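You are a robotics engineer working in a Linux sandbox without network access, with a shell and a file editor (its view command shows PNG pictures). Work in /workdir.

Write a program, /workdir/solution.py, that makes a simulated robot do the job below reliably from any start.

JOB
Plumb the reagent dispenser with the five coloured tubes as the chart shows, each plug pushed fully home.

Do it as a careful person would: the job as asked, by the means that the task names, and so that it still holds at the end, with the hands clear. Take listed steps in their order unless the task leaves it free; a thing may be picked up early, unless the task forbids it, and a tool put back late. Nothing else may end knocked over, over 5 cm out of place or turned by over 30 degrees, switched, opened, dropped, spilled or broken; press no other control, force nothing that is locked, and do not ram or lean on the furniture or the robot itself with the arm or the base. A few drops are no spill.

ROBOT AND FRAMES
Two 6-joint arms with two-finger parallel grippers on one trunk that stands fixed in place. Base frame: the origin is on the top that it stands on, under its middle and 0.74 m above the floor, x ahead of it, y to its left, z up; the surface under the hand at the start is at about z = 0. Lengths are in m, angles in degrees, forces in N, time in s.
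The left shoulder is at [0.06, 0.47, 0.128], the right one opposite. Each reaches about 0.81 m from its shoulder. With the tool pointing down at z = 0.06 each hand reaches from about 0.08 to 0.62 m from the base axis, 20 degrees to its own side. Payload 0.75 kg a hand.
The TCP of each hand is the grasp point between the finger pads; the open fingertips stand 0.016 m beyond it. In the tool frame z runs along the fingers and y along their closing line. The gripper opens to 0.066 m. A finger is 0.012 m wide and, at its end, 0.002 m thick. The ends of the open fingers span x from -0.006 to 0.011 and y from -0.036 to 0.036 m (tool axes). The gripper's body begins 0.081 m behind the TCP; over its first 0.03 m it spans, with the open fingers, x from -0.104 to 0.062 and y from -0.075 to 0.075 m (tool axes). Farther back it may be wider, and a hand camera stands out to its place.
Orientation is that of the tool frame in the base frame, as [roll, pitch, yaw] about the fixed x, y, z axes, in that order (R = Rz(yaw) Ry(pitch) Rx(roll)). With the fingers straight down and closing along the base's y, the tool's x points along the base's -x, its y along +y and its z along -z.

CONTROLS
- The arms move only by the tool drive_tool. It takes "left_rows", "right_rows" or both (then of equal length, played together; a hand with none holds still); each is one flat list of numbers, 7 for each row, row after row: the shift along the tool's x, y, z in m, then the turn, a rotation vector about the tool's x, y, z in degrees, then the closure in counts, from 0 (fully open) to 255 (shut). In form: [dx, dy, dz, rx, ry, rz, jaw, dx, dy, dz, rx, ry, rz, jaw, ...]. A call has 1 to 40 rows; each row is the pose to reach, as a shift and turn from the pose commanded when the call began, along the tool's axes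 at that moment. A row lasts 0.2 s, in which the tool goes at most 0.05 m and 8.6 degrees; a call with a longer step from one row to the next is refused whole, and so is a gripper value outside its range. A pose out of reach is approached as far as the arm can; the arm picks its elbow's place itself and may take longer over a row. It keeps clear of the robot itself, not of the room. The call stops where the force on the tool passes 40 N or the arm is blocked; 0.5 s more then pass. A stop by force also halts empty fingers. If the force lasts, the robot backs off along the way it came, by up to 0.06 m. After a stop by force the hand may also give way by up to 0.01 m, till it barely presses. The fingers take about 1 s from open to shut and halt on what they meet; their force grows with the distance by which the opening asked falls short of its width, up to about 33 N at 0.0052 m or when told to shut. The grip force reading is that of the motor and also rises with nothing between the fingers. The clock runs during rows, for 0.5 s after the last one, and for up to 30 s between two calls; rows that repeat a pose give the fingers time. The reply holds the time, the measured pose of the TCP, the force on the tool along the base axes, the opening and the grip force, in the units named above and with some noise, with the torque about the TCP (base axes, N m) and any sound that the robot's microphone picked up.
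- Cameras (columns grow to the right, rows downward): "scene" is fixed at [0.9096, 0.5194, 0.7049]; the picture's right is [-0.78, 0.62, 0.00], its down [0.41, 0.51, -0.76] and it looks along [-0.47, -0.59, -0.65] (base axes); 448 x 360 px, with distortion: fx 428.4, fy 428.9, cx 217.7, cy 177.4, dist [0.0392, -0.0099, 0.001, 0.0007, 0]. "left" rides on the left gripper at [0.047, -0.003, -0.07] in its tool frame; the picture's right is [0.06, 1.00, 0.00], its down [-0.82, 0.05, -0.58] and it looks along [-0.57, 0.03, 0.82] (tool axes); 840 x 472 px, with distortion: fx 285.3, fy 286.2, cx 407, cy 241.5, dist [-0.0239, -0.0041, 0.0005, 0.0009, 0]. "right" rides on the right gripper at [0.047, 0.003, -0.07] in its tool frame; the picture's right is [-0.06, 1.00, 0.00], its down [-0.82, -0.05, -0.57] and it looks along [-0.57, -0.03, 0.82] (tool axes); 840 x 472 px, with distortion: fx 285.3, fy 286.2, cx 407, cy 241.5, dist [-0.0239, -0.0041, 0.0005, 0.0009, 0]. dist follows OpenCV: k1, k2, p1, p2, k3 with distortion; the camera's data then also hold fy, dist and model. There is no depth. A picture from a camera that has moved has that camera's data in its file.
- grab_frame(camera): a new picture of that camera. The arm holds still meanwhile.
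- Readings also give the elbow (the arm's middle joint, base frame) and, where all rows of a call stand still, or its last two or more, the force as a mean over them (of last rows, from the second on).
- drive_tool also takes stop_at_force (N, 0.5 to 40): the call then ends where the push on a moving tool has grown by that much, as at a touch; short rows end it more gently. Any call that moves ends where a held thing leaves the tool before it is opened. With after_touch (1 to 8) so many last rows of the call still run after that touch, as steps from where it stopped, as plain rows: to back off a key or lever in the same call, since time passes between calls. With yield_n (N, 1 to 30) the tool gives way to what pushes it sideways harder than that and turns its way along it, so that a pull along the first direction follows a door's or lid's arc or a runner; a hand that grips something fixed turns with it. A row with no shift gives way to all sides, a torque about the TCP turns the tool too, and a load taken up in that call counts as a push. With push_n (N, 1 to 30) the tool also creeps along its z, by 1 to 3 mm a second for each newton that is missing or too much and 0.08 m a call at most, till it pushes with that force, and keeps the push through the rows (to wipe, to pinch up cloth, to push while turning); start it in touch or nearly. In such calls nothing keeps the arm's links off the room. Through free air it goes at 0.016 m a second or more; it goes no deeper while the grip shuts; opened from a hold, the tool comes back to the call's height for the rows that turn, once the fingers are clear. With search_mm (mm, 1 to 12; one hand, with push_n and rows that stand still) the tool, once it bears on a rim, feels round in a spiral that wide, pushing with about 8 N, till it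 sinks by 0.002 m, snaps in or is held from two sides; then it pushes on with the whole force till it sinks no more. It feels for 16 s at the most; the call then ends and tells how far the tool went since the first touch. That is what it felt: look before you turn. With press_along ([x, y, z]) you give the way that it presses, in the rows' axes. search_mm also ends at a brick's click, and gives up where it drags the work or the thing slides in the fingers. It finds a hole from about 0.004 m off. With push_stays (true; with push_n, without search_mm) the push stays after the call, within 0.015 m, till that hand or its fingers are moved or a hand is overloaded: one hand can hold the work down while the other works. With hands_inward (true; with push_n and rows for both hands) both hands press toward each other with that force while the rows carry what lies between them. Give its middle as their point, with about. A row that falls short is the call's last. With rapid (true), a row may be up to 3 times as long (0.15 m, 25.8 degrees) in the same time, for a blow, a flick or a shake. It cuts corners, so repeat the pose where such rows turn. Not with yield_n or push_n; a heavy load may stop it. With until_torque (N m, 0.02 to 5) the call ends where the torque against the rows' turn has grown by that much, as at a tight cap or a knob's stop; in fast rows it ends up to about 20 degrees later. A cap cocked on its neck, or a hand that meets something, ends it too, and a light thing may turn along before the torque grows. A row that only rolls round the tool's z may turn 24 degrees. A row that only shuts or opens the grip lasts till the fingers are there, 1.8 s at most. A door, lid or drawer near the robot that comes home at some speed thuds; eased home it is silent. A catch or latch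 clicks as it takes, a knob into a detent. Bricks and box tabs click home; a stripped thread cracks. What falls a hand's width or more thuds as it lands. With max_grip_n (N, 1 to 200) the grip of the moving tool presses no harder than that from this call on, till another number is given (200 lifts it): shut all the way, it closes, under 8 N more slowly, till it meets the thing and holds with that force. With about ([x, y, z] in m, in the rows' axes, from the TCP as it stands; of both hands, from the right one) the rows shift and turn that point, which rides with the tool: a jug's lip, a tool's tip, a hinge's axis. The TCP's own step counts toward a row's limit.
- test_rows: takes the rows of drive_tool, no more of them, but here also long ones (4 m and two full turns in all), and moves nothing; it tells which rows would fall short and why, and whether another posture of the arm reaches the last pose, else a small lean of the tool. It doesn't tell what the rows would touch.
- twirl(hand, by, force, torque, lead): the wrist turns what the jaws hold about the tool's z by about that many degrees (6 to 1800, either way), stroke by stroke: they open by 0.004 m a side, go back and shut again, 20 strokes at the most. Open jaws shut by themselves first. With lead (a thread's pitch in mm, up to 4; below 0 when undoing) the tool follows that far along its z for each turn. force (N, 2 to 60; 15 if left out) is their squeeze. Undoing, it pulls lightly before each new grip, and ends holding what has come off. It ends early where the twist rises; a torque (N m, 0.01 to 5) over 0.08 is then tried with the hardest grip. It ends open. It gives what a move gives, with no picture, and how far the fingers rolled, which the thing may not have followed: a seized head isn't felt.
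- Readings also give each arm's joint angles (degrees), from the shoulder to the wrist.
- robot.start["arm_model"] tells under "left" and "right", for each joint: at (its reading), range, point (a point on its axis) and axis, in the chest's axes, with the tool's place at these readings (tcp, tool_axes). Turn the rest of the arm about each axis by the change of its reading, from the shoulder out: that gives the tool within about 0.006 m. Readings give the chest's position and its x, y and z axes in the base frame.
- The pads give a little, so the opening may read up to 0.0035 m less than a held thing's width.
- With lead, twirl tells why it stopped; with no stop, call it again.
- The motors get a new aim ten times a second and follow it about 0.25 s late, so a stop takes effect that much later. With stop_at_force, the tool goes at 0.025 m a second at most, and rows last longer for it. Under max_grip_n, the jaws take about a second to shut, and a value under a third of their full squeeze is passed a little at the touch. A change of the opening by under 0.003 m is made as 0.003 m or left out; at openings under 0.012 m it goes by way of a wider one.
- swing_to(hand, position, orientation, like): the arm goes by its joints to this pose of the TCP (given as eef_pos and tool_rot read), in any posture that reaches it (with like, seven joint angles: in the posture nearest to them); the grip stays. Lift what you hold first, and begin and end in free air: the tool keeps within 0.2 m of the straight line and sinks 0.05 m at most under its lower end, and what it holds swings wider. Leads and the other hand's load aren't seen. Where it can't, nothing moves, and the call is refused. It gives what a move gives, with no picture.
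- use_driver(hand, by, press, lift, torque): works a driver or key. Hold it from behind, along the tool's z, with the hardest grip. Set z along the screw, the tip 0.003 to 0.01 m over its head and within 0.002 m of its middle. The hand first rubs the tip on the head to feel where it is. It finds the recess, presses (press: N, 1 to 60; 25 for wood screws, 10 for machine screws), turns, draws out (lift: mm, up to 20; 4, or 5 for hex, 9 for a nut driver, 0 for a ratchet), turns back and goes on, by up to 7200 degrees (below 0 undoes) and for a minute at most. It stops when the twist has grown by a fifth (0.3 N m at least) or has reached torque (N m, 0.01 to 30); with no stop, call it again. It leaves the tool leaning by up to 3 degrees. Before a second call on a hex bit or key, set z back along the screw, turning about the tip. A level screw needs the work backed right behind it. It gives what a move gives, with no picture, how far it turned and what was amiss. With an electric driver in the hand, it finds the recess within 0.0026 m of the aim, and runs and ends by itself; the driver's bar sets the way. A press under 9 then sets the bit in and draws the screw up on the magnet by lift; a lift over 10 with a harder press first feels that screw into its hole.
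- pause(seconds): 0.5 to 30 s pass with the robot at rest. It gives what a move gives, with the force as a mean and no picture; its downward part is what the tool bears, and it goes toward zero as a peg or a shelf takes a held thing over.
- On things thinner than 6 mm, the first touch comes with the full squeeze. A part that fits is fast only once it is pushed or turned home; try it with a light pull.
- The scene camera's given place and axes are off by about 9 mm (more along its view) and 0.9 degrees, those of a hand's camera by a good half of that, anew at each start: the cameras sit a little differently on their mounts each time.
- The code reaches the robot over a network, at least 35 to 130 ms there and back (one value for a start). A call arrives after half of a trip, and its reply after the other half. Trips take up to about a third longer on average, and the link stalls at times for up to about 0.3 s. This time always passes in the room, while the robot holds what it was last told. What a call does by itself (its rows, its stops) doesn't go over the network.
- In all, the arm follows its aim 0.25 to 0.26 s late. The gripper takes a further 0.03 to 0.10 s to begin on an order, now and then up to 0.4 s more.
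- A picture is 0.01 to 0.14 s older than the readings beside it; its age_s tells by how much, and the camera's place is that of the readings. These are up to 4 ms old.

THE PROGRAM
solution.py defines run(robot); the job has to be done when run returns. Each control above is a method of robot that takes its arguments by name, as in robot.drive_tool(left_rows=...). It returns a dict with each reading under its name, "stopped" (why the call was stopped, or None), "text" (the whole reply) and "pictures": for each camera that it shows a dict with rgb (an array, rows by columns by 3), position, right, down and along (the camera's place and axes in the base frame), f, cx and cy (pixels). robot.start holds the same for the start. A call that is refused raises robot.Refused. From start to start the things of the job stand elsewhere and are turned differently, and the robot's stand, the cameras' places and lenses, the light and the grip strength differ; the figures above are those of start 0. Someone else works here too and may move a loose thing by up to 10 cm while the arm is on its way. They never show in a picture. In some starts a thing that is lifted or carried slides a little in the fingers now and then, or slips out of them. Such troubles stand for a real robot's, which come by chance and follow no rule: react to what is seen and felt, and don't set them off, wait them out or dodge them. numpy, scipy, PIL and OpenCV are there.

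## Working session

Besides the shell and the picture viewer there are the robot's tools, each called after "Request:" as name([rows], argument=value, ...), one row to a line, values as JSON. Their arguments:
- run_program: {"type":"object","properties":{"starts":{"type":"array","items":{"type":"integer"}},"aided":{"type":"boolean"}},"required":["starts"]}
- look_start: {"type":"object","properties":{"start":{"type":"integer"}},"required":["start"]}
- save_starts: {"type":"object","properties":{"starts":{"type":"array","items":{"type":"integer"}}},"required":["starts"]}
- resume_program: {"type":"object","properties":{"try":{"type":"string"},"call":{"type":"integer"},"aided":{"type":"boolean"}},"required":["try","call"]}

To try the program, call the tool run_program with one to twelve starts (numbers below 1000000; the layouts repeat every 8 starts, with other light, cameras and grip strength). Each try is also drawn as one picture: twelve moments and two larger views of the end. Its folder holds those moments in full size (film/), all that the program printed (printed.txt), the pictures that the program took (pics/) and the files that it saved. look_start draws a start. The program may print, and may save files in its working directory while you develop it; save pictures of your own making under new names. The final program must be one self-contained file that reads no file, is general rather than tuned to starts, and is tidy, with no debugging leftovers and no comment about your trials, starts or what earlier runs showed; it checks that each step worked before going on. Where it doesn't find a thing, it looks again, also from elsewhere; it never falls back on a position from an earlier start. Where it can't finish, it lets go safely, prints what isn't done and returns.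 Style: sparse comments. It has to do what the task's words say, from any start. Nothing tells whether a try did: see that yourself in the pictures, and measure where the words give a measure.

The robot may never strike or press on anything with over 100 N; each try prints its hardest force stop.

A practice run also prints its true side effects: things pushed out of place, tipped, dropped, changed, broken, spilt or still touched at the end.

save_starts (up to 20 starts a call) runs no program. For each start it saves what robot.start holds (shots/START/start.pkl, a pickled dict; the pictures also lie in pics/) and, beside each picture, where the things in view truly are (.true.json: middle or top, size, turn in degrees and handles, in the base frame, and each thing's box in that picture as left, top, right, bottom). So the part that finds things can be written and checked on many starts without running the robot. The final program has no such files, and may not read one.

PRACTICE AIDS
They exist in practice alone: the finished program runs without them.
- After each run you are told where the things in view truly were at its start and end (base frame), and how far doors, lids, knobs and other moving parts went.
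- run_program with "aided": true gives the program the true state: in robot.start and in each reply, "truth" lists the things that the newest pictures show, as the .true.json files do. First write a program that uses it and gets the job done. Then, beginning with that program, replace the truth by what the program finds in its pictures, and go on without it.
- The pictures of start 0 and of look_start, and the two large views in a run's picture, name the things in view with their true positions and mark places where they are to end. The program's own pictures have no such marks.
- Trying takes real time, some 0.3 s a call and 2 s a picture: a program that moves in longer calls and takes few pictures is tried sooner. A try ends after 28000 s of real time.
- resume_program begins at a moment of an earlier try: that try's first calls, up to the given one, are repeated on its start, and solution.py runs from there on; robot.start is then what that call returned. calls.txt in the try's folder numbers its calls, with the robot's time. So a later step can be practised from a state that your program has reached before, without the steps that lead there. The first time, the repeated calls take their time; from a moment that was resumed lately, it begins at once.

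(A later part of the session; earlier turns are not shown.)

View /workdir/tmp/m.png

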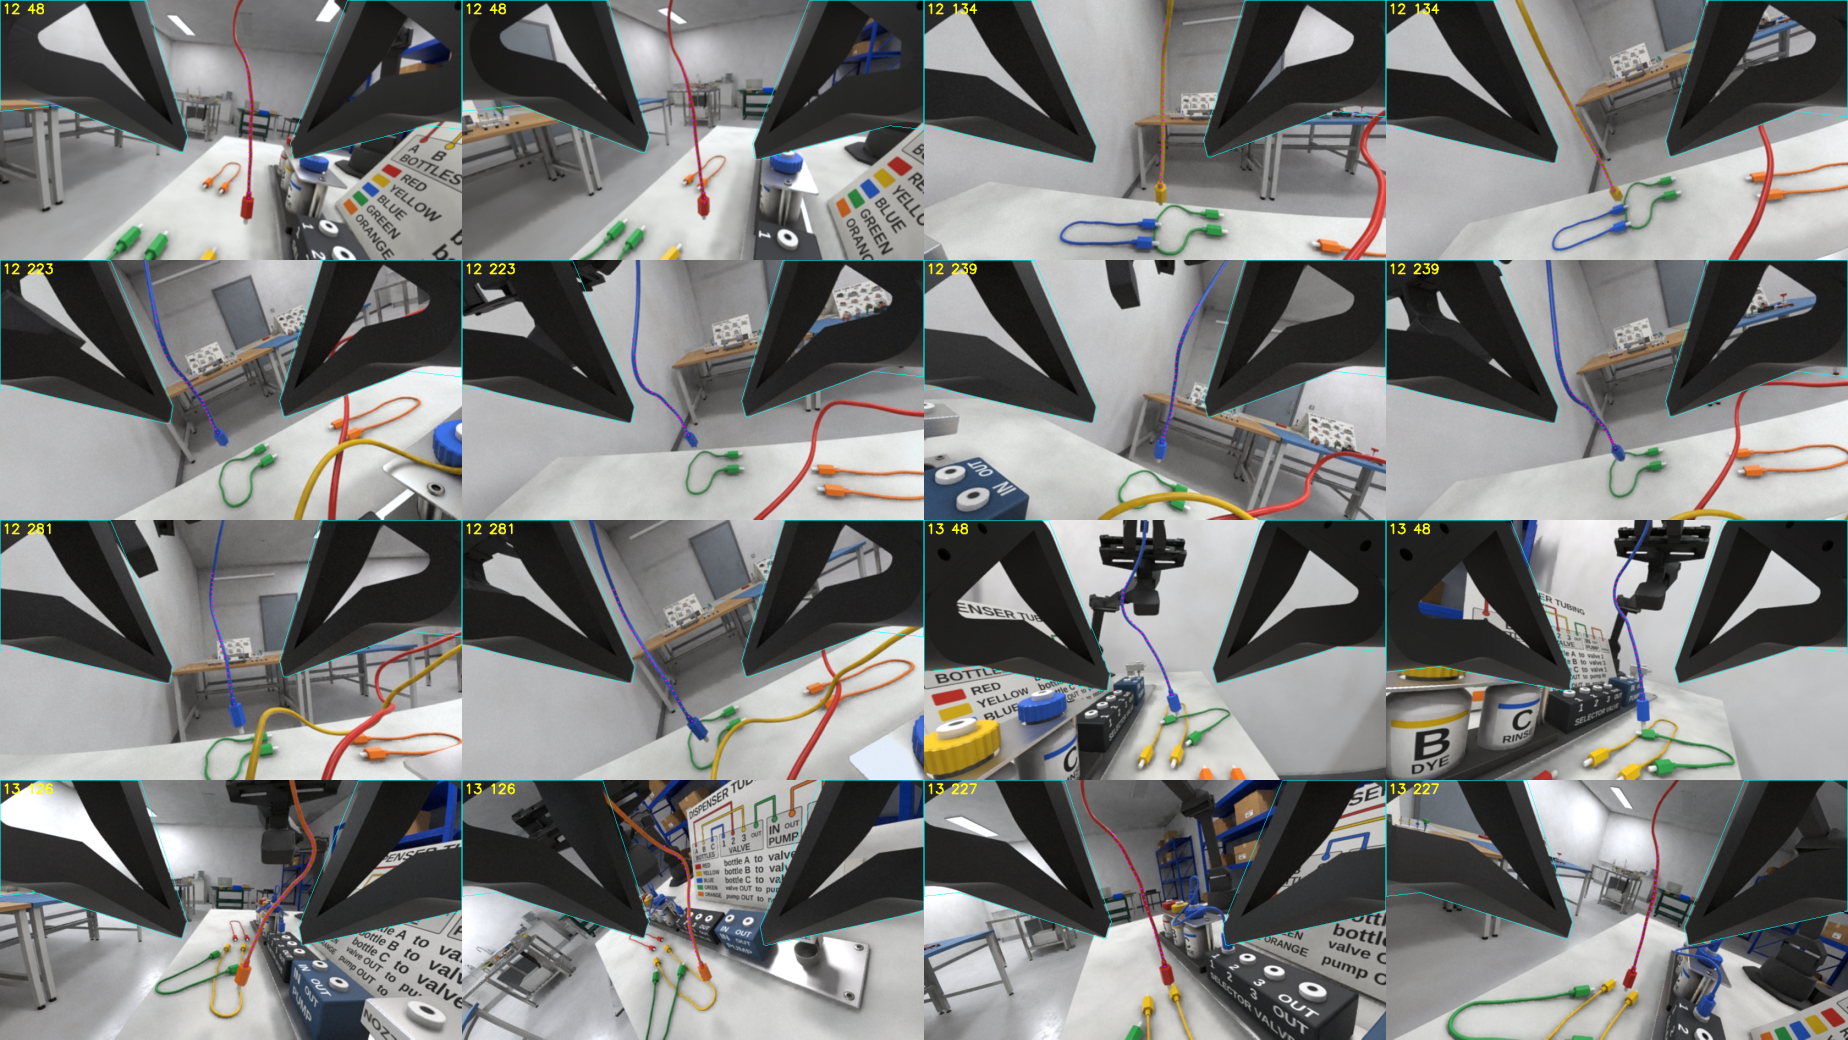

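```bash
cd /workdir; wc -l src/*.py; cat src/p1_geom.py src/p2_model.py
```

```text
   315 src/p1_geom.py
    44 src/p2_model.py
   392 src/p3_vision.py
   244 src/p4_plugs.py
   209 src/p5_arm.py
   170 src/p6_room.py
   210 src/p7_survey.py
   157 src/p8_plan.py
   501 src/p9_job.py
  2242 total
"""Plumbs the reagent dispenser: five tubes, ten plugs, each pushed home and checked by eye."""
import collections
import contextlib
import copy
import itertools

import cv2
import numpy as np
from scipy import ndimage
from scipy.optimize import least_squares
from scipy.spatial.distance import cdist
from scipy.spatial.transform import Rotation

UP = np.array([0.0, 0.0, 1.0])
SIDES = ("left", "right")


# ---------------------------------------------------------------- geometry

def unit(v):
    v = np.asarray(v, float)
    return v / np.maximum(np.linalg.norm(v, axis=-1, keepdims=True), 1e-12)


def norm(v):
    return np.linalg.norm(v, axis=-1)


def turn(vector):
    return Rotation.from_rotvec(vector).as_matrix()


def turn_vector(matrix):
    return Rotation.from_matrix(matrix).as_rotvec()


def about(axis, degrees):
    a = np.radians(degrees)
    i, j = (axis + 1) % 3, (axis + 2) % 3
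    m = np.zeros(np.shape(a) + (3, 3))
    m[..., axis, axis] = 1
    m[..., i, i] = m[..., j, j] = np.cos(a)
    m[..., j, i] = np.sin(a)
    m[..., i, j] = -np.sin(a)
    return m


def rx(degrees):
    return about(0, degrees)


def ry(degrees):
    return about(1, degrees)


def rz(degrees):
    return about(2, degrees)


def apply(matrix, v):
    return np.einsum("...ij,...j->...i", matrix, v)


def heading(v):
    return np.degrees(np.arctan2(v[..., 1], v[..., 0]))


def level(degrees):
    return rz(degrees)[..., 0]


def wrap(degrees):
    return (degrees + 180) % 360 - 180


def angle(a, b):
    return np.degrees(np.arccos(np.clip(np.sum(unit(a) * unit(b), -1), -1, 1)))


def orthonormal(matrix):
    u, _, v = np.linalg.svd(matrix)
    return u @ v


def grid(**ranges):
    mesh = np.meshgrid(*ranges.values(), indexing="ij")
    return {name: m.ravel().astype(float) for name, m in zip(ranges, mesh)}


def dense(corners, step):
    """The corners with even steps of at most this size between them."""
    return np.concatenate([corners[:1]] + [np.linspace(a, b, int(np.abs(b - a).max() / step) + 2)[1:] for a, b in zip(corners, corners[1:])])


class Pose:
    """A rigid frame, or an array of them."""

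    def __init__(self, p=(0, 0, 0), R=np.eye(3)):
        self.p, self.R = np.asarray(p, float), np.asarray(R, float)

    def __matmul__(self, other):
        return Pose(self.p + apply(self.R, other.p), self.R @ other.R)

    def __getitem__(self, index):
        return Pose(self.p[index], self.R[index])

    def inverse(self):
        back = np.swapaxes(self.R, -1, -2)
        return Pose(-apply(back, self.p), back)

    def out(self, points):
        return self.p + np.asarray(points, float) @ self.R.T

    def into(self, points):
        return (np.asarray(points, float) - self.p) @ self.R

    def shifted(self, v):
        return Pose(self.p + v, self.R)

    def back(self, metres):
        return Pose(self.p - metres * self.R[..., 2], self.R)

    def nudged(self, step):
        return Pose(self.p + step[:3], turn(step[3:6]) @ self.R)

    def step_to(self, other):
        return np.r_[other.p - self.p, turn_vector(other.R @ self.R.T)]

    def line_to(self, other, shift=0.01, degrees=3.0):
        step = self.step_to(other)
        count = int(np.ceil(max(norm(step[:3]) / shift, np.degrees(norm(step[3:])) / degrees, 1)))
        part = np.arange(1, count + 1)[:, None] / count
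        return Pose(self.p + part * step[:3], turn(part * step[3:]) @ self.R)


class Box:
    def __init__(self, x, y, z, frame=Pose()):
        self.lo, self.hi = np.array([x, y, z], float).T
        self.frame = frame

    def placed(self, frame):
        return Box(*zip(self.lo, self.hi), frame @ self.frame)

    def distance(self, points):
        d = np.abs(self.frame.into(points) - (self.lo + self.hi) / 2) - (self.hi - self.lo) / 2
        return norm(np.maximum(d, 0)) + np.minimum(d.max(-1), 0)

    def hides(self, eye, points):
        o = self.frame.into(eye)
        d = self.frame.into(points) - o
        d = np.where(np.abs(d) < 1e-9, 1e-9, d)
        a, b = (self.lo + 5e-4 - o) / d, (self.hi - 5e-4 - o) / d
        near, far = np.minimum(a, b).max(-1), np.maximum(a, b).min(-1)
        return (near < far) & (near < 1) & (far > 0)


class Post:
    """A cylinder along the z axis of its frame."""

    def __init__(self, xy, radius, z, frame=Pose()):
        self.xy, self.radius, self.z, self.frame = np.array(xy, float), radius, np.array(z, float), frame

    def placed(self, frame):
        return Post(self.xy, self.radius, self.z, frame @ self.frame)

    def distance(self, points):
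        p = self.frame.into(points)
        side = norm(p[..., :2] - self.xy) - self.radius
        end = np.maximum(self.z[0] - p[..., 2], p[..., 2] - self.z[1])
        return np.hypot(np.maximum(side, 0), np.maximum(end, 0)) + np.minimum(np.maximum(side, end), 0)

    def hides(self, eye, points):
        o = self.frame.into(eye)
        d = self.frame.into(points) - o
        off = o[:2] - self.xy
        a = np.maximum(np.sum(d[..., :2] ** 2, -1), 1e-12)
        b = d[..., :2] @ off
        disc = b * b - a * (off @ off - (self.radius - 3e-4) ** 2)
        root = np.sqrt(np.maximum(disc, 0))
        dz = np.where(np.abs(d[..., 2]) < 1e-9, 1e-9, d[..., 2])
        t0, t1 = (self.z[0] + 3e-4 - o[2]) / dz, (self.z[1] - 3e-4 - o[2]) / dz
        near = np.maximum((-b - root) / a, np.minimum(t0, t1))
        far = np.minimum((-b + root) / a, np.maximum(t0, t1))
        return (disc > 0) & (near < far) & (near < 1) & (far > 0)


class Cord:
    """A thin line, given as points along it."""

    def __init__(self, points):
        self.points = points

    def distance(self, points):
        return cdist(np.reshape(points, (-1, 3)), self.points).min(1).reshape(np.shape(points)[:-1])


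class Group:
    """Solids inside a box; far from the box, only the box is measured."""

    def __init__(self, box, solids):
        self.box, self.solids = box, solids

    def distance(self, points):
        d = np.array(self.box.distance(points))
        near = d < 0.085
        d[near] = distance_to(self.solids, points[near])
        return d


def distance_to(solids, points):
    d = np.full(np.shape(points)[:-1], 1.0)
    for solid in solids:
        d = np.minimum(d, solid.distance(points))
    return d


def hidden_by(solids, eye, points):
    hidden = np.zeros(np.shape(points)[:-1], bool)
    for solid in solids:
        hidden |= solid.hides(eye, points)
    return hidden


# ---------------------------------------------------------------- arm geometry

UPPER_ARM = np.array([0.0596, 0.0, 0.3])
FOREARM = 0.3
HAND = 0.2
REAL_JOINTS = [0, 1, 3, 4, 5, 6]
STIFFNESS = np.array([75.0, 170.0, 220.0, 42.0, 52.0, 9.0])
FULL_GAP = 0.066


class Chain:
    """Kinematics of one arm, for arrays of postures; only the wrist-bent-down branch is used."""

    def __init__(self, start, side):
        model = start["arm_model"][side]
        self.sign = np.sign(model["axis"][0][2])
        self.shoulder = Pose(np.array(model["point"][1]) + start["chest position"])
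        self.offsets = np.zeros(6)
        self.low, self.high = np.array(model["range"])[REAL_JOINTS].T + [[4.0], [-4.0]]
        self.low[2], self.low[4] = 20.0, 10.0

    def changed(self, shoulder, offsets):
        other = copy.copy(self)
        other.shoulder, other.offsets = shoulder, offsets
        return other

    def links(self, q):
        q = q + self.offsets
        upper = self.shoulder.R @ rz(self.sign * q[..., 0]) @ ry(q[..., 1])
        fore = upper @ ry(q[..., 2])
        R = fore @ rz(self.sign * q[..., 3]) @ ry(q[..., 4]) @ rz(self.sign * q[..., 5])
        elbow = self.shoulder.p + upper @ UPPER_ARM
        wrist = elbow + FOREARM * fore[..., 2]
        return upper, elbow, wrist, Pose(wrist + HAND * R[..., 2], R)

    def tool(self, q):
        return self.links(q)[-1]

    def solve(self, pose):
        """Joint angles for the pose(s); NaN where out of reach."""
        pose = self.shoulder.inverse() @ pose
        w = pose.p - HAND * pose.R[..., 2]
        upper = norm(UPPER_ARM)
        crank = np.degrees(np.arctan2(UPPER_ARM[0], UPPER_ARM[2]))
        cosine = (np.sum(w * w, -1) - upper ** 2 - FOREARM ** 2) / (2 * upper * FOREARM)
        bend = np.arccos(np.where(np.abs(cosine) < 1, cosine, np.nan))
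        lean = np.arctan2(norm(w[..., :2]), w[..., 2]) - np.arctan2(FOREARM * np.sin(bend), upper + FOREARM * np.cos(bend))
        lean, bend = np.degrees(lean) - crank, np.degrees(bend) + crank
        m = np.swapaxes(rz(heading(w)) @ ry(lean + bend), -1, -2) @ pose.R
        return np.stack([self.sign * heading(w), lean, bend,
                         self.sign * np.degrees(np.arctan2(m[..., 1, 2], m[..., 0, 2])),
                         np.degrees(np.arccos(np.clip(m[..., 2, 2], -1, 1))),
                         self.sign * np.degrees(np.arctan2(m[..., 2, 1], -m[..., 2, 0]))], -1) - self.offsets

    def slack(self, q):
        """Degrees to the nearest joint limit."""
        return np.nan_to_num(np.minimum(q - self.low, self.high - q).min(-1), nan=-180.0)

    def spheres(self, q, gap):
        """Centres and radii of spheres that cover the arm, without the fingertips."""
        upper, elbow, wrist, tool = self.links(q)
        hand, radii = hand_spheres(gap)
        hand = tool.p[..., None, :] + hand @ np.swapaxes(tool.R, -1, -2)
        fore = wrist[..., None, :] + np.linspace(0, 1, 9)[:, None] * (elbow - wrist)[..., None, :]
        rod = self.shoulder.p + np.linspace(0.12, 0.3, 6)[:, None] * upper[..., None, :, 2]
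        return np.concatenate([hand, fore, rod], -2), np.r_[radii, [0.04] * 7, 0.05, 0.055, [0.03] * 5, 0.045]

    def slop(self, q):
        """Where the joints come to rest beyond their aim: the sag, and the half width of the friction's dead band."""
        tool = self.tool(q)
        lever = norm((tool.p - 0.1 * tool.R[..., 2] - self.shoulder.p)[..., None, :2])
        sag = np.array([0, 0, 0.53, 0, 0.1, 0]) + lever * [0, 2.15, 0, 0, 0, 0]
        return sag, np.array([0.27, 0, 0.42, 0.17, 0.12, 0.28]) + lever * [0, 1.35, 0, 0, 0, 0]

    def give(self, q, point, force):
        """How far the aims must lead the soft joints for this point of the tool to exert the force."""
        moved = (self.tool(q + 0.01 * np.eye(6)) @ Pose(point)).p - self.tool(q).out(point)
        return np.degrees(moved @ force / np.radians(0.01) / STIFFNESS)


def hand_spheres(gap):
    parts = []
    for s in (-1, 1):
        for x, y, z, r in ((0.006, 0.008, -0.012, 0.008), (0.009, 0.012, -0.027, 0.011),
                           (0.014, 0.016, -0.043, 0.012), (0.012, 0.016, -0.06, 0.013)):
            parts += [(t * x, s * (gap / 2 + y), z, r) for t in (-1, 1)]
        parts += [(t * 0.016, s * y, -0.084, 0.013) for t in (-1, 1) for y in (0.012, 0.039, 0.066)]
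        parts += [(x, s * 0.015, z, 0.015) for x, z in ((-0.092, -0.107), (-0.07, -0.118))]
    parts += [(0.048, 0, -0.081, 0.014), (-0.045, 0, -0.125, 0.015)]
    parts += [(0, 0, z, 0.036) for z in (-0.115, -0.145, -0.172)]
    parts = np.array(parts)
    return parts[:, :3], parts[:, 3]


# ---------------------------------------------------------------- the things, in their own frames

# Dispenser frame: on the table under the row of ports, x to its front, y from the bottles to the nozzle.
PORTS = {"bottle A": (-0.293, 0.119), "bottle B": (-0.225, 0.119), "bottle C": (-0.157, 0.119),
         "valve 1": (-0.072, 0.060), "valve 2": (-0.036, 0.060), "valve 3": (0.0, 0.060), "valve OUT": (0.036, 0.060),
         "pump IN": (0.102, 0.072), "pump OUT": (0.142, 0.072), "nozzle": (0.222, 0.106)}
COLLAR_RADIUS, COLLAR_HEIGHT, BORE_RADIUS = 0.0095, 0.0055, 0.0033
CAP_RADIUS, CAP_Z = 0.0204, (0.098, 0.1125)
PLATE = Box((-0.045, 0.045), (-0.36, 0.284), (0, 0.005))
VALVE = Box((-0.0305, 0.0305), (-0.0925, 0.056), (0.005, 0.053))
PUMP = Box((-0.0303, 0.0303), (0.08, 0.1643), (0.005, 0.0652))
RACK = Box((-0.03, 0.03), (-0.338, -0.112), (0.005, 0.097))
NOZZLE_HEAD = Box((-0.037, 0.021), (0.202, 0.242), (0.085, 0.1))
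NOZZLE_STAND = Box((-0.037, 0.018), (0.206, 0.238), (0.005, 0.085))
CAPS = [Post((0, y), CAP_RADIUS, CAP_Z) for name, (y, _) in PORTS.items() if name.startswith("bottle")]
COLLARS = [Post((0, y), COLLAR_RADIUS, (z - COLLAR_HEIGHT, z)) for y, z in PORTS.values()]
DISPENSER = [PLATE, VALVE, PUMP, RACK, NOZZLE_HEAD, NOZZLE_STAND] + CAPS + COLLARS
BENCH = Box((-0.15, 0.4), (-0.6, 0.6), (-0.1, 0.3))
MAST = Post((0, 0), 0.05, (0, 1.0))

# Chart frame: on the table under the middle of the board's front edge; the print is placed across and up the board.
COLOURS = ("red", "yellow", "blue", "green", "orange")
CHART_FACE = Pose(R=ry(-30))
CHART = [Box((-0.012, 0), (-0.21, 0.21), (0, 0.305), CHART_FACE), Box((-0.195, -0.12), (-0.21, 0.21), (0, 0.2))]
KEY_ACROSS, KEY_UP = -0.176, (0.121, 0.0975, 0.074, 0.0505, 0.027)
DOTS_ACROSS, DOTS_UP = np.array([-0.1765, -0.1345, -0.0925, -0.046, -0.0125, 0.021, 0.0545, 0.097, 0.131, 0.1795]), 0.191

# Plug frame: in the middle of the hexagonal body, z toward the nose, y through two corners of the hexagon.
BODY_HALF, BODY_RADIUS, BODY_FLAT = 0.0106, 0.0081, 0.007
NOSE = Post((0, 0), 0.0026, (BODY_HALF, 0.0206))
SLEEVE = Post((0, 0), 0.0033, (-0.0187, -BODY_HALF))
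TUBE_RADIUS, TAIL = 0.002, -0.035 * UP


def stem(port):
    """A seated plug with the start of its tube."""
    y, z = PORTS[port]
    return [Post((0, y), BODY_RADIUS, (0, z + 2 * BODY_HALF)), Post((0, y), SLEEVE.radius, (0, z + 0.04))]


def mouth(port):
    return np.array([0, *PORTS[port]])
```

```bash
cd /workdir; cat src/p5_arm.py src/p6_room.py
```

```text
# ---------------------------------------------------------------- the arms

class Trouble(Exception):
    """A step that did not work."""


class Link:
    """Calls the robot; keeps its newest readings and what it has heard."""

    def __init__(self, robot):
        self.robot, self.readings, self.heard = robot, dict(robot.start), ""

    def call(self, name, **arguments):
        try:
            reply = getattr(self.robot, name)(**arguments)
        except self.robot.Refused as refusal:
            raise Trouble(f"{name} was refused: {refusal}") from refusal
        self.readings.update(reply)
        self.heard += "".join(line for line in reply["text"].splitlines() if line.startswith("heard"))
        return reply

    def picture(self, camera):
        return View(self.call("grab_frame", camera=camera)["pictures"][camera])


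def whitener(info, floor):
    return np.linalg.cholesky(np.linalg.inv(np.linalg.inv(info + np.eye(6)) + np.linalg.inv(floor))).T


class Arm:
    """One arm with its camera. Poses are true ones in the dispenser's frame; postures are joint readings."""

    def __init__(self, link, side):
        self.link, self.side = link, side
        self.nominal = self.chain = Chain(link.robot.start, side)
        first = View(link.robot.start["pictures"][side])
        self.given_mount = self.mount = self.nominal.tool(self.q).inverse() @ first.pose
        self.finger_views, self.finger_fit, self.wide_view = [first.at(self.mount)], None, None
        self.first_shoulder, self.sightings, self.errors = self.nominal.shoulder, [], np.zeros(17)
        self.aim, self.bias, self.load, self.jaw, self.held = None, np.zeros(6), 0, 0, None

    def reading(self, name):
        return self.link.readings[f"{self.side}_{name}"]

    @property
    def q(self):
        return self.nominal.solve(Pose(self.reading("eef_pos"), Rotation.from_euler("xyz", self.reading("tool_rot"), degrees=True).as_matrix()))

    @property
    def gap(self):
        return float(self.reading("width"))

    @property
    def tool(self):
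        return self.chain.tool(self.q)

    @property
    def grasp(self):
        """The tool's pose in the frame of the held plug, whose x is taken toward the hand."""
        return plug_frame(self.held.frame.p, self.held.axis, -UP).inverse()

    def tail(self, q):
        """Where the tube is, a little behind the held plug."""
        return (self.chain.tool(q) @ self.held.frame @ Pose(TAIL)).p

    def stand_in(self, frame):
        self.first_shoulder = frame.inverse() @ self.nominal.shoulder
        self.sightings, self.errors = [], np.zeros(17)
        self.chain = self.nominal.changed(self.first_shoulder, np.zeros(6))

    def look(self):
        view = self.link.picture(self.side)
        if len(self.finger_views) < 4 and self.jaw == 0:
            self.finger_views.append(view.at(self.given_mount))
            self.finger_fit = sight_fingers(self.finger_views, self.gap)
            self.mount = self.finger_fit.frame
        view.pose = self.tool @ self.mount
        mask_fingers(view, self.mount, self.gap, 2)
        if self.jaw == 0:
            self.wide_view = view
        return view

    def outlook(self, q):
        """A view that tells what the camera would have in its picture in this posture."""
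        return self.wide_view.at(self.chain.tool(q) @ self.mount)

    def sight(self, view, plugged=()):
        """Puts the view where the dispenser shows it to be and learns from that; tells whether it could."""
        metres, degrees = ((0.015, 4.0), (0.008, 2.5), (0.005, 1.5), (0.002, 0.5))[min(len(self.sightings), 3)]
        fit = sight_dispenser(view, metres, degrees, plugged)
        if fit.found < 120 or fit.share < 0.5:
            return False
        view.pose = fit.frame
        self.sightings.append((self.q, fit.frame, whitener(fit.info, spread(0.001, 0.15))))
        self.calibrate()
        return True

    def calibrate(self):
        """Fits the shoulder's place, the joints' offsets and the camera's mount to all sightings."""
        postures, poses, weights = zip(*self.sightings)
        seen = Pose([pose.p for pose in poses], [pose.R for pose in poses])
        sigma = np.r_[0.02, 0.02, 0.002, np.radians([0.15, 0.15, 3]), 1, 1, 2.5, 2.5, 2.5]
        fingers = whitener(25 * self.finger_fit.info + spread(0.01, 0.4), spread(0.0003, 0.1))

        def model(x):
            return self.nominal.changed(self.first_shoulder.nudged(x[:6]), np.r_[0, x[6:11]]), self.finger_fit.frame.nudged(x[11:])

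        def misfit(x):
            chain, mount = model(x)
            eye = chain.tool(np.array(postures)) @ mount
            steps = np.c_[seen.p - eye.p, turn_vector(seen.R @ np.swapaxes(eye.R, 1, 2))]
            return np.r_[apply(np.array(weights), steps).ravel(), x[:11] / sigma, fingers @ x[11:]]

        self.errors = least_squares(misfit, self.errors, x_scale=np.r_[sigma, [0.002] * 6], loss="soft_l1", f_scale=2, max_nfev=12).x
        self.chain, self.mount = model(self.errors)

    def anchor(self):
        """Rows count from the commanded pose; where that is unknown, the present one is commanded."""
        if self.aim is None:
            self.aim, self.load = self.q - self.chain.slop(self.q)[0], 0
            pose = self.nominal.tool(self.aim)
            with contextlib.suppress(Trouble):
                self.link.call("swing_to", hand=self.side, position=pose.p.tolist(), like=np.insert(self.aim, 2, 0).tolist(),
                               orientation=Rotation.from_matrix(pose.R).as_euler("xyz", degrees=True).tolist())

    def rows(self, aims):
        steps = self.nominal.tool(self.aim).inverse() @ self.nominal.tool(aims)
        return np.c_[steps.p, np.degrees(turn_vector(steps.R)), np.full(len(aims), self.jaw)].ravel().tolist()

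    def aims_for(self, path):
        """Aims that make the soft joints follow the postures."""
        sag, band = self.chain.slop(path)
        moves = np.diff(np.vstack([self.q, path]), axis=0)
        lead, leads = (self.aim - self.load - self.q + sag[0] + self.bias).clip(-band[0], band[0]), []
        for move, limit in zip(moves, band):
            lead = (lead + 6 * move).clip(-limit, limit)
            leads.append(lead)
        return path - sag - self.bias + np.array(leads)

    def straight(self, pose):
        path = self.chain.solve(self.tool.line_to(pose))
        if self.chain.slack(path).min() < min(self.chain.slack(self.q), 0) - 3:
            raise Trouble("a pose is out of reach")
        return path

    def slide(self, pose, pace=0.02):
        follow([self], self.straight(pose)[:, None], pace)

    def settle(self, pose, tolerance=0.0007, tries=3):
        """Goes straight to the pose and corrects what the joints fall short of."""
        for _ in range(tries):
            self.slide(pose, 0.01)
            if norm(self.tool.p - pose.p) < tolerance:
                break

    def press(self, pose, force):
        """Heads for the pose while the held plug is pushed down with this extra force."""
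        self.anchor()
        corners = np.array([self.q, self.chain.solve(pose)])
        if np.isnan(corners).any():
            raise Trouble("a pose is out of reach")
        path = paced([self], corners[:, None], 0.001, 1.0)[:, 0]
        path = np.vstack([path, path[-1:].repeat(max(3 - len(path), 1), 0)])
        load = self.chain.give(self.q, self.held.frame.p, -force * UP)
        loads = self.load + (load - self.load) * np.minimum(np.arange(1, len(path) + 1) / 3, 1)[:, None]
        aims, self.load = self.aims_for(path) + loads, load
        drive([self], aims[:, None])

    def grip(self, gap):
        self.anchor()
        jaw = int(np.clip(255 * (1 - gap / FULL_GAP), 0, 255))
        if jaw != self.jaw or abs(self.gap - gap) > 0.02:
            self.jaw, self.held = jaw, None
            drive([self], self.aim[None, None])


def drive(arms, aims):
    """Plays the aims (rows x arms x joints). After a stop the commanded poses are unknown."""
    for part in np.array_split(aims, (len(aims) + 39) // 40):
        reply = arms[0].link.call("drive_tool", **{f"{arm.side}_rows": arm.rows(part[:, k]) for k, arm in enumerate(arms)})
        for k, arm in enumerate(arms):
            arm.aim = None if reply["stopped"] else part[-1, k]
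        if reply["stopped"]:
            raise Trouble(f"the arm was stopped: {reply['stopped']}")


def paced(arms, path, pace, degrees=6.5):
    """The path (rows x arms x joints) in rows of at most `pace` metres, without its first one."""
    fine, cost = dense(path, 1.0), 1e-9
    for k, arm in enumerate(arms):
        tools = arm.chain.tool(fine[:, k])
        turns = np.degrees(norm(turn_vector(tools.R[1:] @ np.swapaxes(tools.R[:-1], 1, 2))))
        cost = np.maximum(cost, np.maximum(norm(np.diff(tools.p, axis=0)) / pace, turns / degrees))
    cost = np.r_[0, np.cumsum(cost)]
    marks = np.linspace(0, cost[-1], int(cost[-1]) + 2)[1:]
    return np.apply_along_axis(lambda joint: np.interp(marks, cost, joint), 0, fine)


def follow(arms, path, pace=0.035):
    """Takes the arms through the postures (rows x arms x joints) together."""
    for arm in arms:
        arm.anchor()
    path = paced(arms, np.concatenate([[[arm.q for arm in arms]], path]), pace)
    aims = np.stack([np.vstack([arm.aim, arm.aims_for(path[:, k])]) for k, arm in enumerate(arms)], 1)
    drive(arms, np.concatenate([paced(arms, aims[k:k + 2], 0.048, 8.3) for k in range(len(path))]))
    for k, arm in enumerate(arms):
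        arm.bias, arm.load = (arm.bias + 0.3 * (arm.q - path[-1, k])).clip(-0.4, 0.4), 0


# ---------------------------------------------------------------- keeping clear

TABLE = Box((-2, 2), (-2, 2), (-1, 0))
HULL = Box((-0.045, 0.045), (-0.36, 0.284), (0, 0.16))
BEHIND = [Box((-0.06, 0), (-0.25, 0.36), (0, 0.305), CHART_FACE.shifted([-0.07, 0, 0]))]
CELL, CELL_COUNTS, FIRST_CELL = 0.006, (71, 141, 61), np.array([-0.21, -0.45, 0])
CELLS = FIRST_CELL + CELL * np.indices(CELL_COUNTS).reshape(3, -1).T
DETOURS = ((0, 0), (0, 0.05), (0.06, 0.03), (0, 0.1), (0.06, 0.1), (0, 0.16), (0, 0.22))


def in_sight(view, points, screens, reach=0.45):
    seen = view.shows(view.project(points), 4) & (norm(points - view.pose.p) < reach)
    seen[seen] = ~hidden_by(screens, view.pose.p, points[seen])
    return seen


class Thicket:
    """The cells in which the fitted tubes may be: all that they can reach, less those that pictures show to be empty."""

    def __init__(self):
        self.cells, self.field = {}, None

    def span(self, colour, ends, length):
        cells = CELLS[norm(CELLS - ends[0]) + norm(CELLS - ends[1]) < length]
        self.cells[colour], self.field = cells[distance_to(DISPENSER, cells) > 0.003], None

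    def drop(self, colour):
        if self.cells.pop(colour, None) is not None:
            self.field = None

    def carve(self, view, screens):
        for colour, cells in self.cells.items():
            gaps = cv2.distanceTransform((view.layer(colour) < 0.35).astype(np.uint8), cv2.DIST_L2, 5)
            bare = sample(gaps, view.project(cells)) > 2.5 + 0.7 * CELL * view.focal[0] / np.maximum(view.depth(cells), 0.02)
            self.cells[colour], self.field = cells[~(bare & in_sight(view, cells, screens))], None

    def distance(self, points):
        if self.field is None:
            empty = np.ones(CELL_COUNTS, bool)
            for cells in self.cells.values():
                empty[tuple(np.round((cells - FIRST_CELL) / CELL).astype(int).T)] = False
            self.field = np.float32(empty if empty.all() else CELL * ndimage.distance_transform_edt(empty))
        index = (np.nan_to_num(points).reshape(-1, 3) - FIRST_CELL) / CELL
        return ndimage.map_coordinates(self.field, index.T, order=1, cval=1.0).reshape(np.shape(points)[:-1])


class Room:
    """What the arms have to keep clear of, in the dispenser's frame."""

    def __init__(self, arms):
        self.arms, self.chart, self.plugged, self.hanging = arms, BEHIND, {}, []
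        self.thicket, self.random = Thicket(), np.random.default_rng(0)

    def other(self, arm):
        return self.arms[arm is self.arms[0]]

    @property
    def base(self):
        """The robot's base frame."""
        arm = max(self.arms, key=lambda a: len(a.sightings))
        return arm.chain.shoulder @ arm.nominal.shoulder.inverse()

    def solids(self, plugged=None):
        stems = [part for port in (self.plugged if plugged is None else plugged) for part in stem(port)]
        return [Group(HULL, DISPENSER + stems), TABLE, MAST.placed(self.base)] + self.chart + self.hanging

    def screens(self):
        return DISPENSER + [part for port in self.plugged for part in stem(port)] + self.chart + [MAST.placed(self.base)]

    def on_bench(self, place):
        return (BENCH.distance(place) < 0) & (distance_to(DISPENSER[1:6], place) > 0.003) & (distance_to(CAPS + self.chart, place) > 0.006)

    def spheres(self, arm, q, gap=None, tips=True):
        gap = arm.gap if gap is None else gap
        centres, radii = arm.chain.spheres(q, gap)
        if not tips:
            return centres, radii
        ends = [[0.0025, s * (gap / 2 + 0.003), 0.011] for s in (-1, 1)]
        if arm.held:
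            ends += list(arm.held.frame.out([0.016 * UP, 0 * UP]))
        tool = arm.chain.tool(q)
        ends = tool.p[..., None, :] + np.array(ends) @ np.swapaxes(tool.R, -1, -2)
        return np.concatenate([centres, ends], -2), np.r_[radii, [0.007] * ends.shape[-2]]

    def free(self, arm, q, solids=None, **hand):
        """The least distance from the arm in these postures to the solids."""
        centres, radii = self.spheres(arm, q, **hand)
        return (distance_to(self.solids() if solids is None else solids, centres) - radii).min(-1)

    def brush(self, arm, q, margin=0.008, **hand):
        """How deep each of the arm's spheres reaches into the fitted tubes; these give way, but may catch on it."""
        centres, radii = self.spheres(arm, q, **hand)
        return np.maximum(radii + margin - self.thicket.distance(centres), 0)

    def apart(self, arm, q, theirs=None, **hand):
        """The least distance between the arm in these postures and the other one, less a margin."""
        other = self.other(arm)
        (a, ra), (b, rb) = self.spheres(arm, q, **hand), self.spheres(other, other.q if theirs is None else theirs)
        squares = np.sum(a * a, -1)[..., None] + np.sum(b * b, -1)[..., None, :] - 2 * a @ np.swapaxes(b, -1, -2)
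        return (np.sqrt(np.maximum(squares, 0)) - ra[:, None] - rb).min((-1, -2)) - 0.01

    def clearance(self, arm, q, **hand):
        return np.minimum(self.free(arm, q, **hand), self.apart(arm, q, **hand))

    def route(self, goals, margin=0.02, leeway=None, effort=400):
        """A clear path (rows x arms x joints) to the goals (arm: posture), or None; `leeway` must stay positive on it too."""
        arms = list(goals)
        ends = np.array([[arm.q for arm in arms], list(goals.values())])
        solids = self.solids()

        def distances(path):
            between = self.apart(arms[0], path[:, 0], path[:, 1] if len(arms) > 1 else None)
            return np.stack([self.free(arm, path[:, k], solids) for k, arm in enumerate(arms)] + [between], 1)

        def beside(end, back, up):
            return np.array([arm.chain.solve(arm.chain.tool(q).back(back).shifted(up * UP)) for arm, q in zip(arms, ends[end])])

        def faults(corners):
            """How far the path falls short of being clear, and how far it drags the arms through the tubes."""
            if np.isnan(corners).any():
                return np.inf, np.inf
            path = dense(corners, 3.0)
            places = [arm.chain.tool(path[:, k]).p for k, arm in enumerate(arms)]
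            gone = np.stack([norm(p[:, None] - p[[0, -1]]) for p in places], -1)
            gone = np.concatenate([gone, gone.max(-1, keepdims=True)], -1)
            spare = [distances(path) - np.minimum(margin, (at_ends - 0.003 + 0.2 * gone).min(1))]
            spare += [0.002 * (arm.chain.slack(path[:, k]) - min(arm.chain.slack(ends[:, k]).min(), 0) + 1) for k, arm in enumerate(arms)]
            spare += [leeway(dict(zip(arms, np.swapaxes(path, 0, 1))))] if leeway else []
            drag = sum(np.sum(self.brush(arm, path[:, k], 0.012) * norm(np.gradient(self.spheres(arm, path[:, k])[0], axis=0)))
                       for k, arm in enumerate(arms))
            return sum(np.maximum(-part, 0).sum() for part in spare), drag and drag + 1e-6 * np.abs(np.diff(path, axis=0)).sum()

        at_ends, best, corners = distances(ends), (np.inf, np.inf), None
        for a, b in sorted(itertools.product(DETOURS, repeat=2), key=np.sum):
            trial = np.array([ends[0], beside(0, a[0], a[1] / 3), *np.linspace(beside(0, *a), beside(1, *b), 6), beside(1, b[0], b[1] / 3), ends[1]])
            trial = trial[np.r_[True, ~(np.abs(np.diff(trial, axis=0)).max((1, 2)) < 1e-6)]] if np.ptp(ends, axis=0).max() > 0.01 else trial
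            if (found := faults(trial)) < best:
                best, corners = found, trial
            if best == (0, 0):
                break
        for step in range(effort * (corners is not None)):
            if best == (0, 0) or (best[0] == 0 and step > 150):
                break
            bump = np.exp(-((np.arange(len(corners)) - self.random.uniform(1, len(corners) - 2)) / self.random.uniform(0.6, 3)) ** 2)
            bump[[0, -1]] = 0
            push = self.random.normal(size=ends[0].shape) * [1, 1, 1, 2, 2, 2] * self.random.uniform(1, 12)
            trial = corners + bump[:, None, None] * push * (self.random.random(push.shape) < 0.4)
            if (found := faults(trial)) < best:
                best, corners = found, trial
        return corners if best[0] == 0 else None

    def go(self, goals, pace=0.035, **options):
        path = self.route(goals, **options)
        if path is None:
            raise Trouble("no clear way for the arm")
        follow(list(goals), path, pace)

    def viewpoints(self, arm, target, distances, steepness=(55, 90), headings=(0, 360), count=1500, near=None):
        """Clear postures whose camera sees the target ahead of the fingers, the nearest to `near` or the present one first."""
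        draw = self.random.uniform
        sight = (rz(draw(*headings, count)) @ ry(draw(*steepness, count)))[..., 0]
        x = unit(np.cross(np.cross(sight, level(draw(0, 360, count))), sight))
        R = np.stack([x, np.cross(sight, x), sight], -1) @ ry(12)
        eyes = target - sight * draw(*distances, count)[:, None]
        q = arm.chain.solve(Pose(eyes - apply(R, arm.mount.p), R))
        q = q[(arm.chain.slack(q) > 5) & ~hidden_by(DISPENSER, target + 0.004 * UP, eyes)][:600]
        q = q[(self.clearance(arm, q) > 0.03) & ~self.brush(arm, q, 0.015).any(-1)] if len(q) else q
        return q[np.argsort(norm((q - (arm.q if near is None else near)) * [2, 2, 2, 1, 1, 0.7]))]
```

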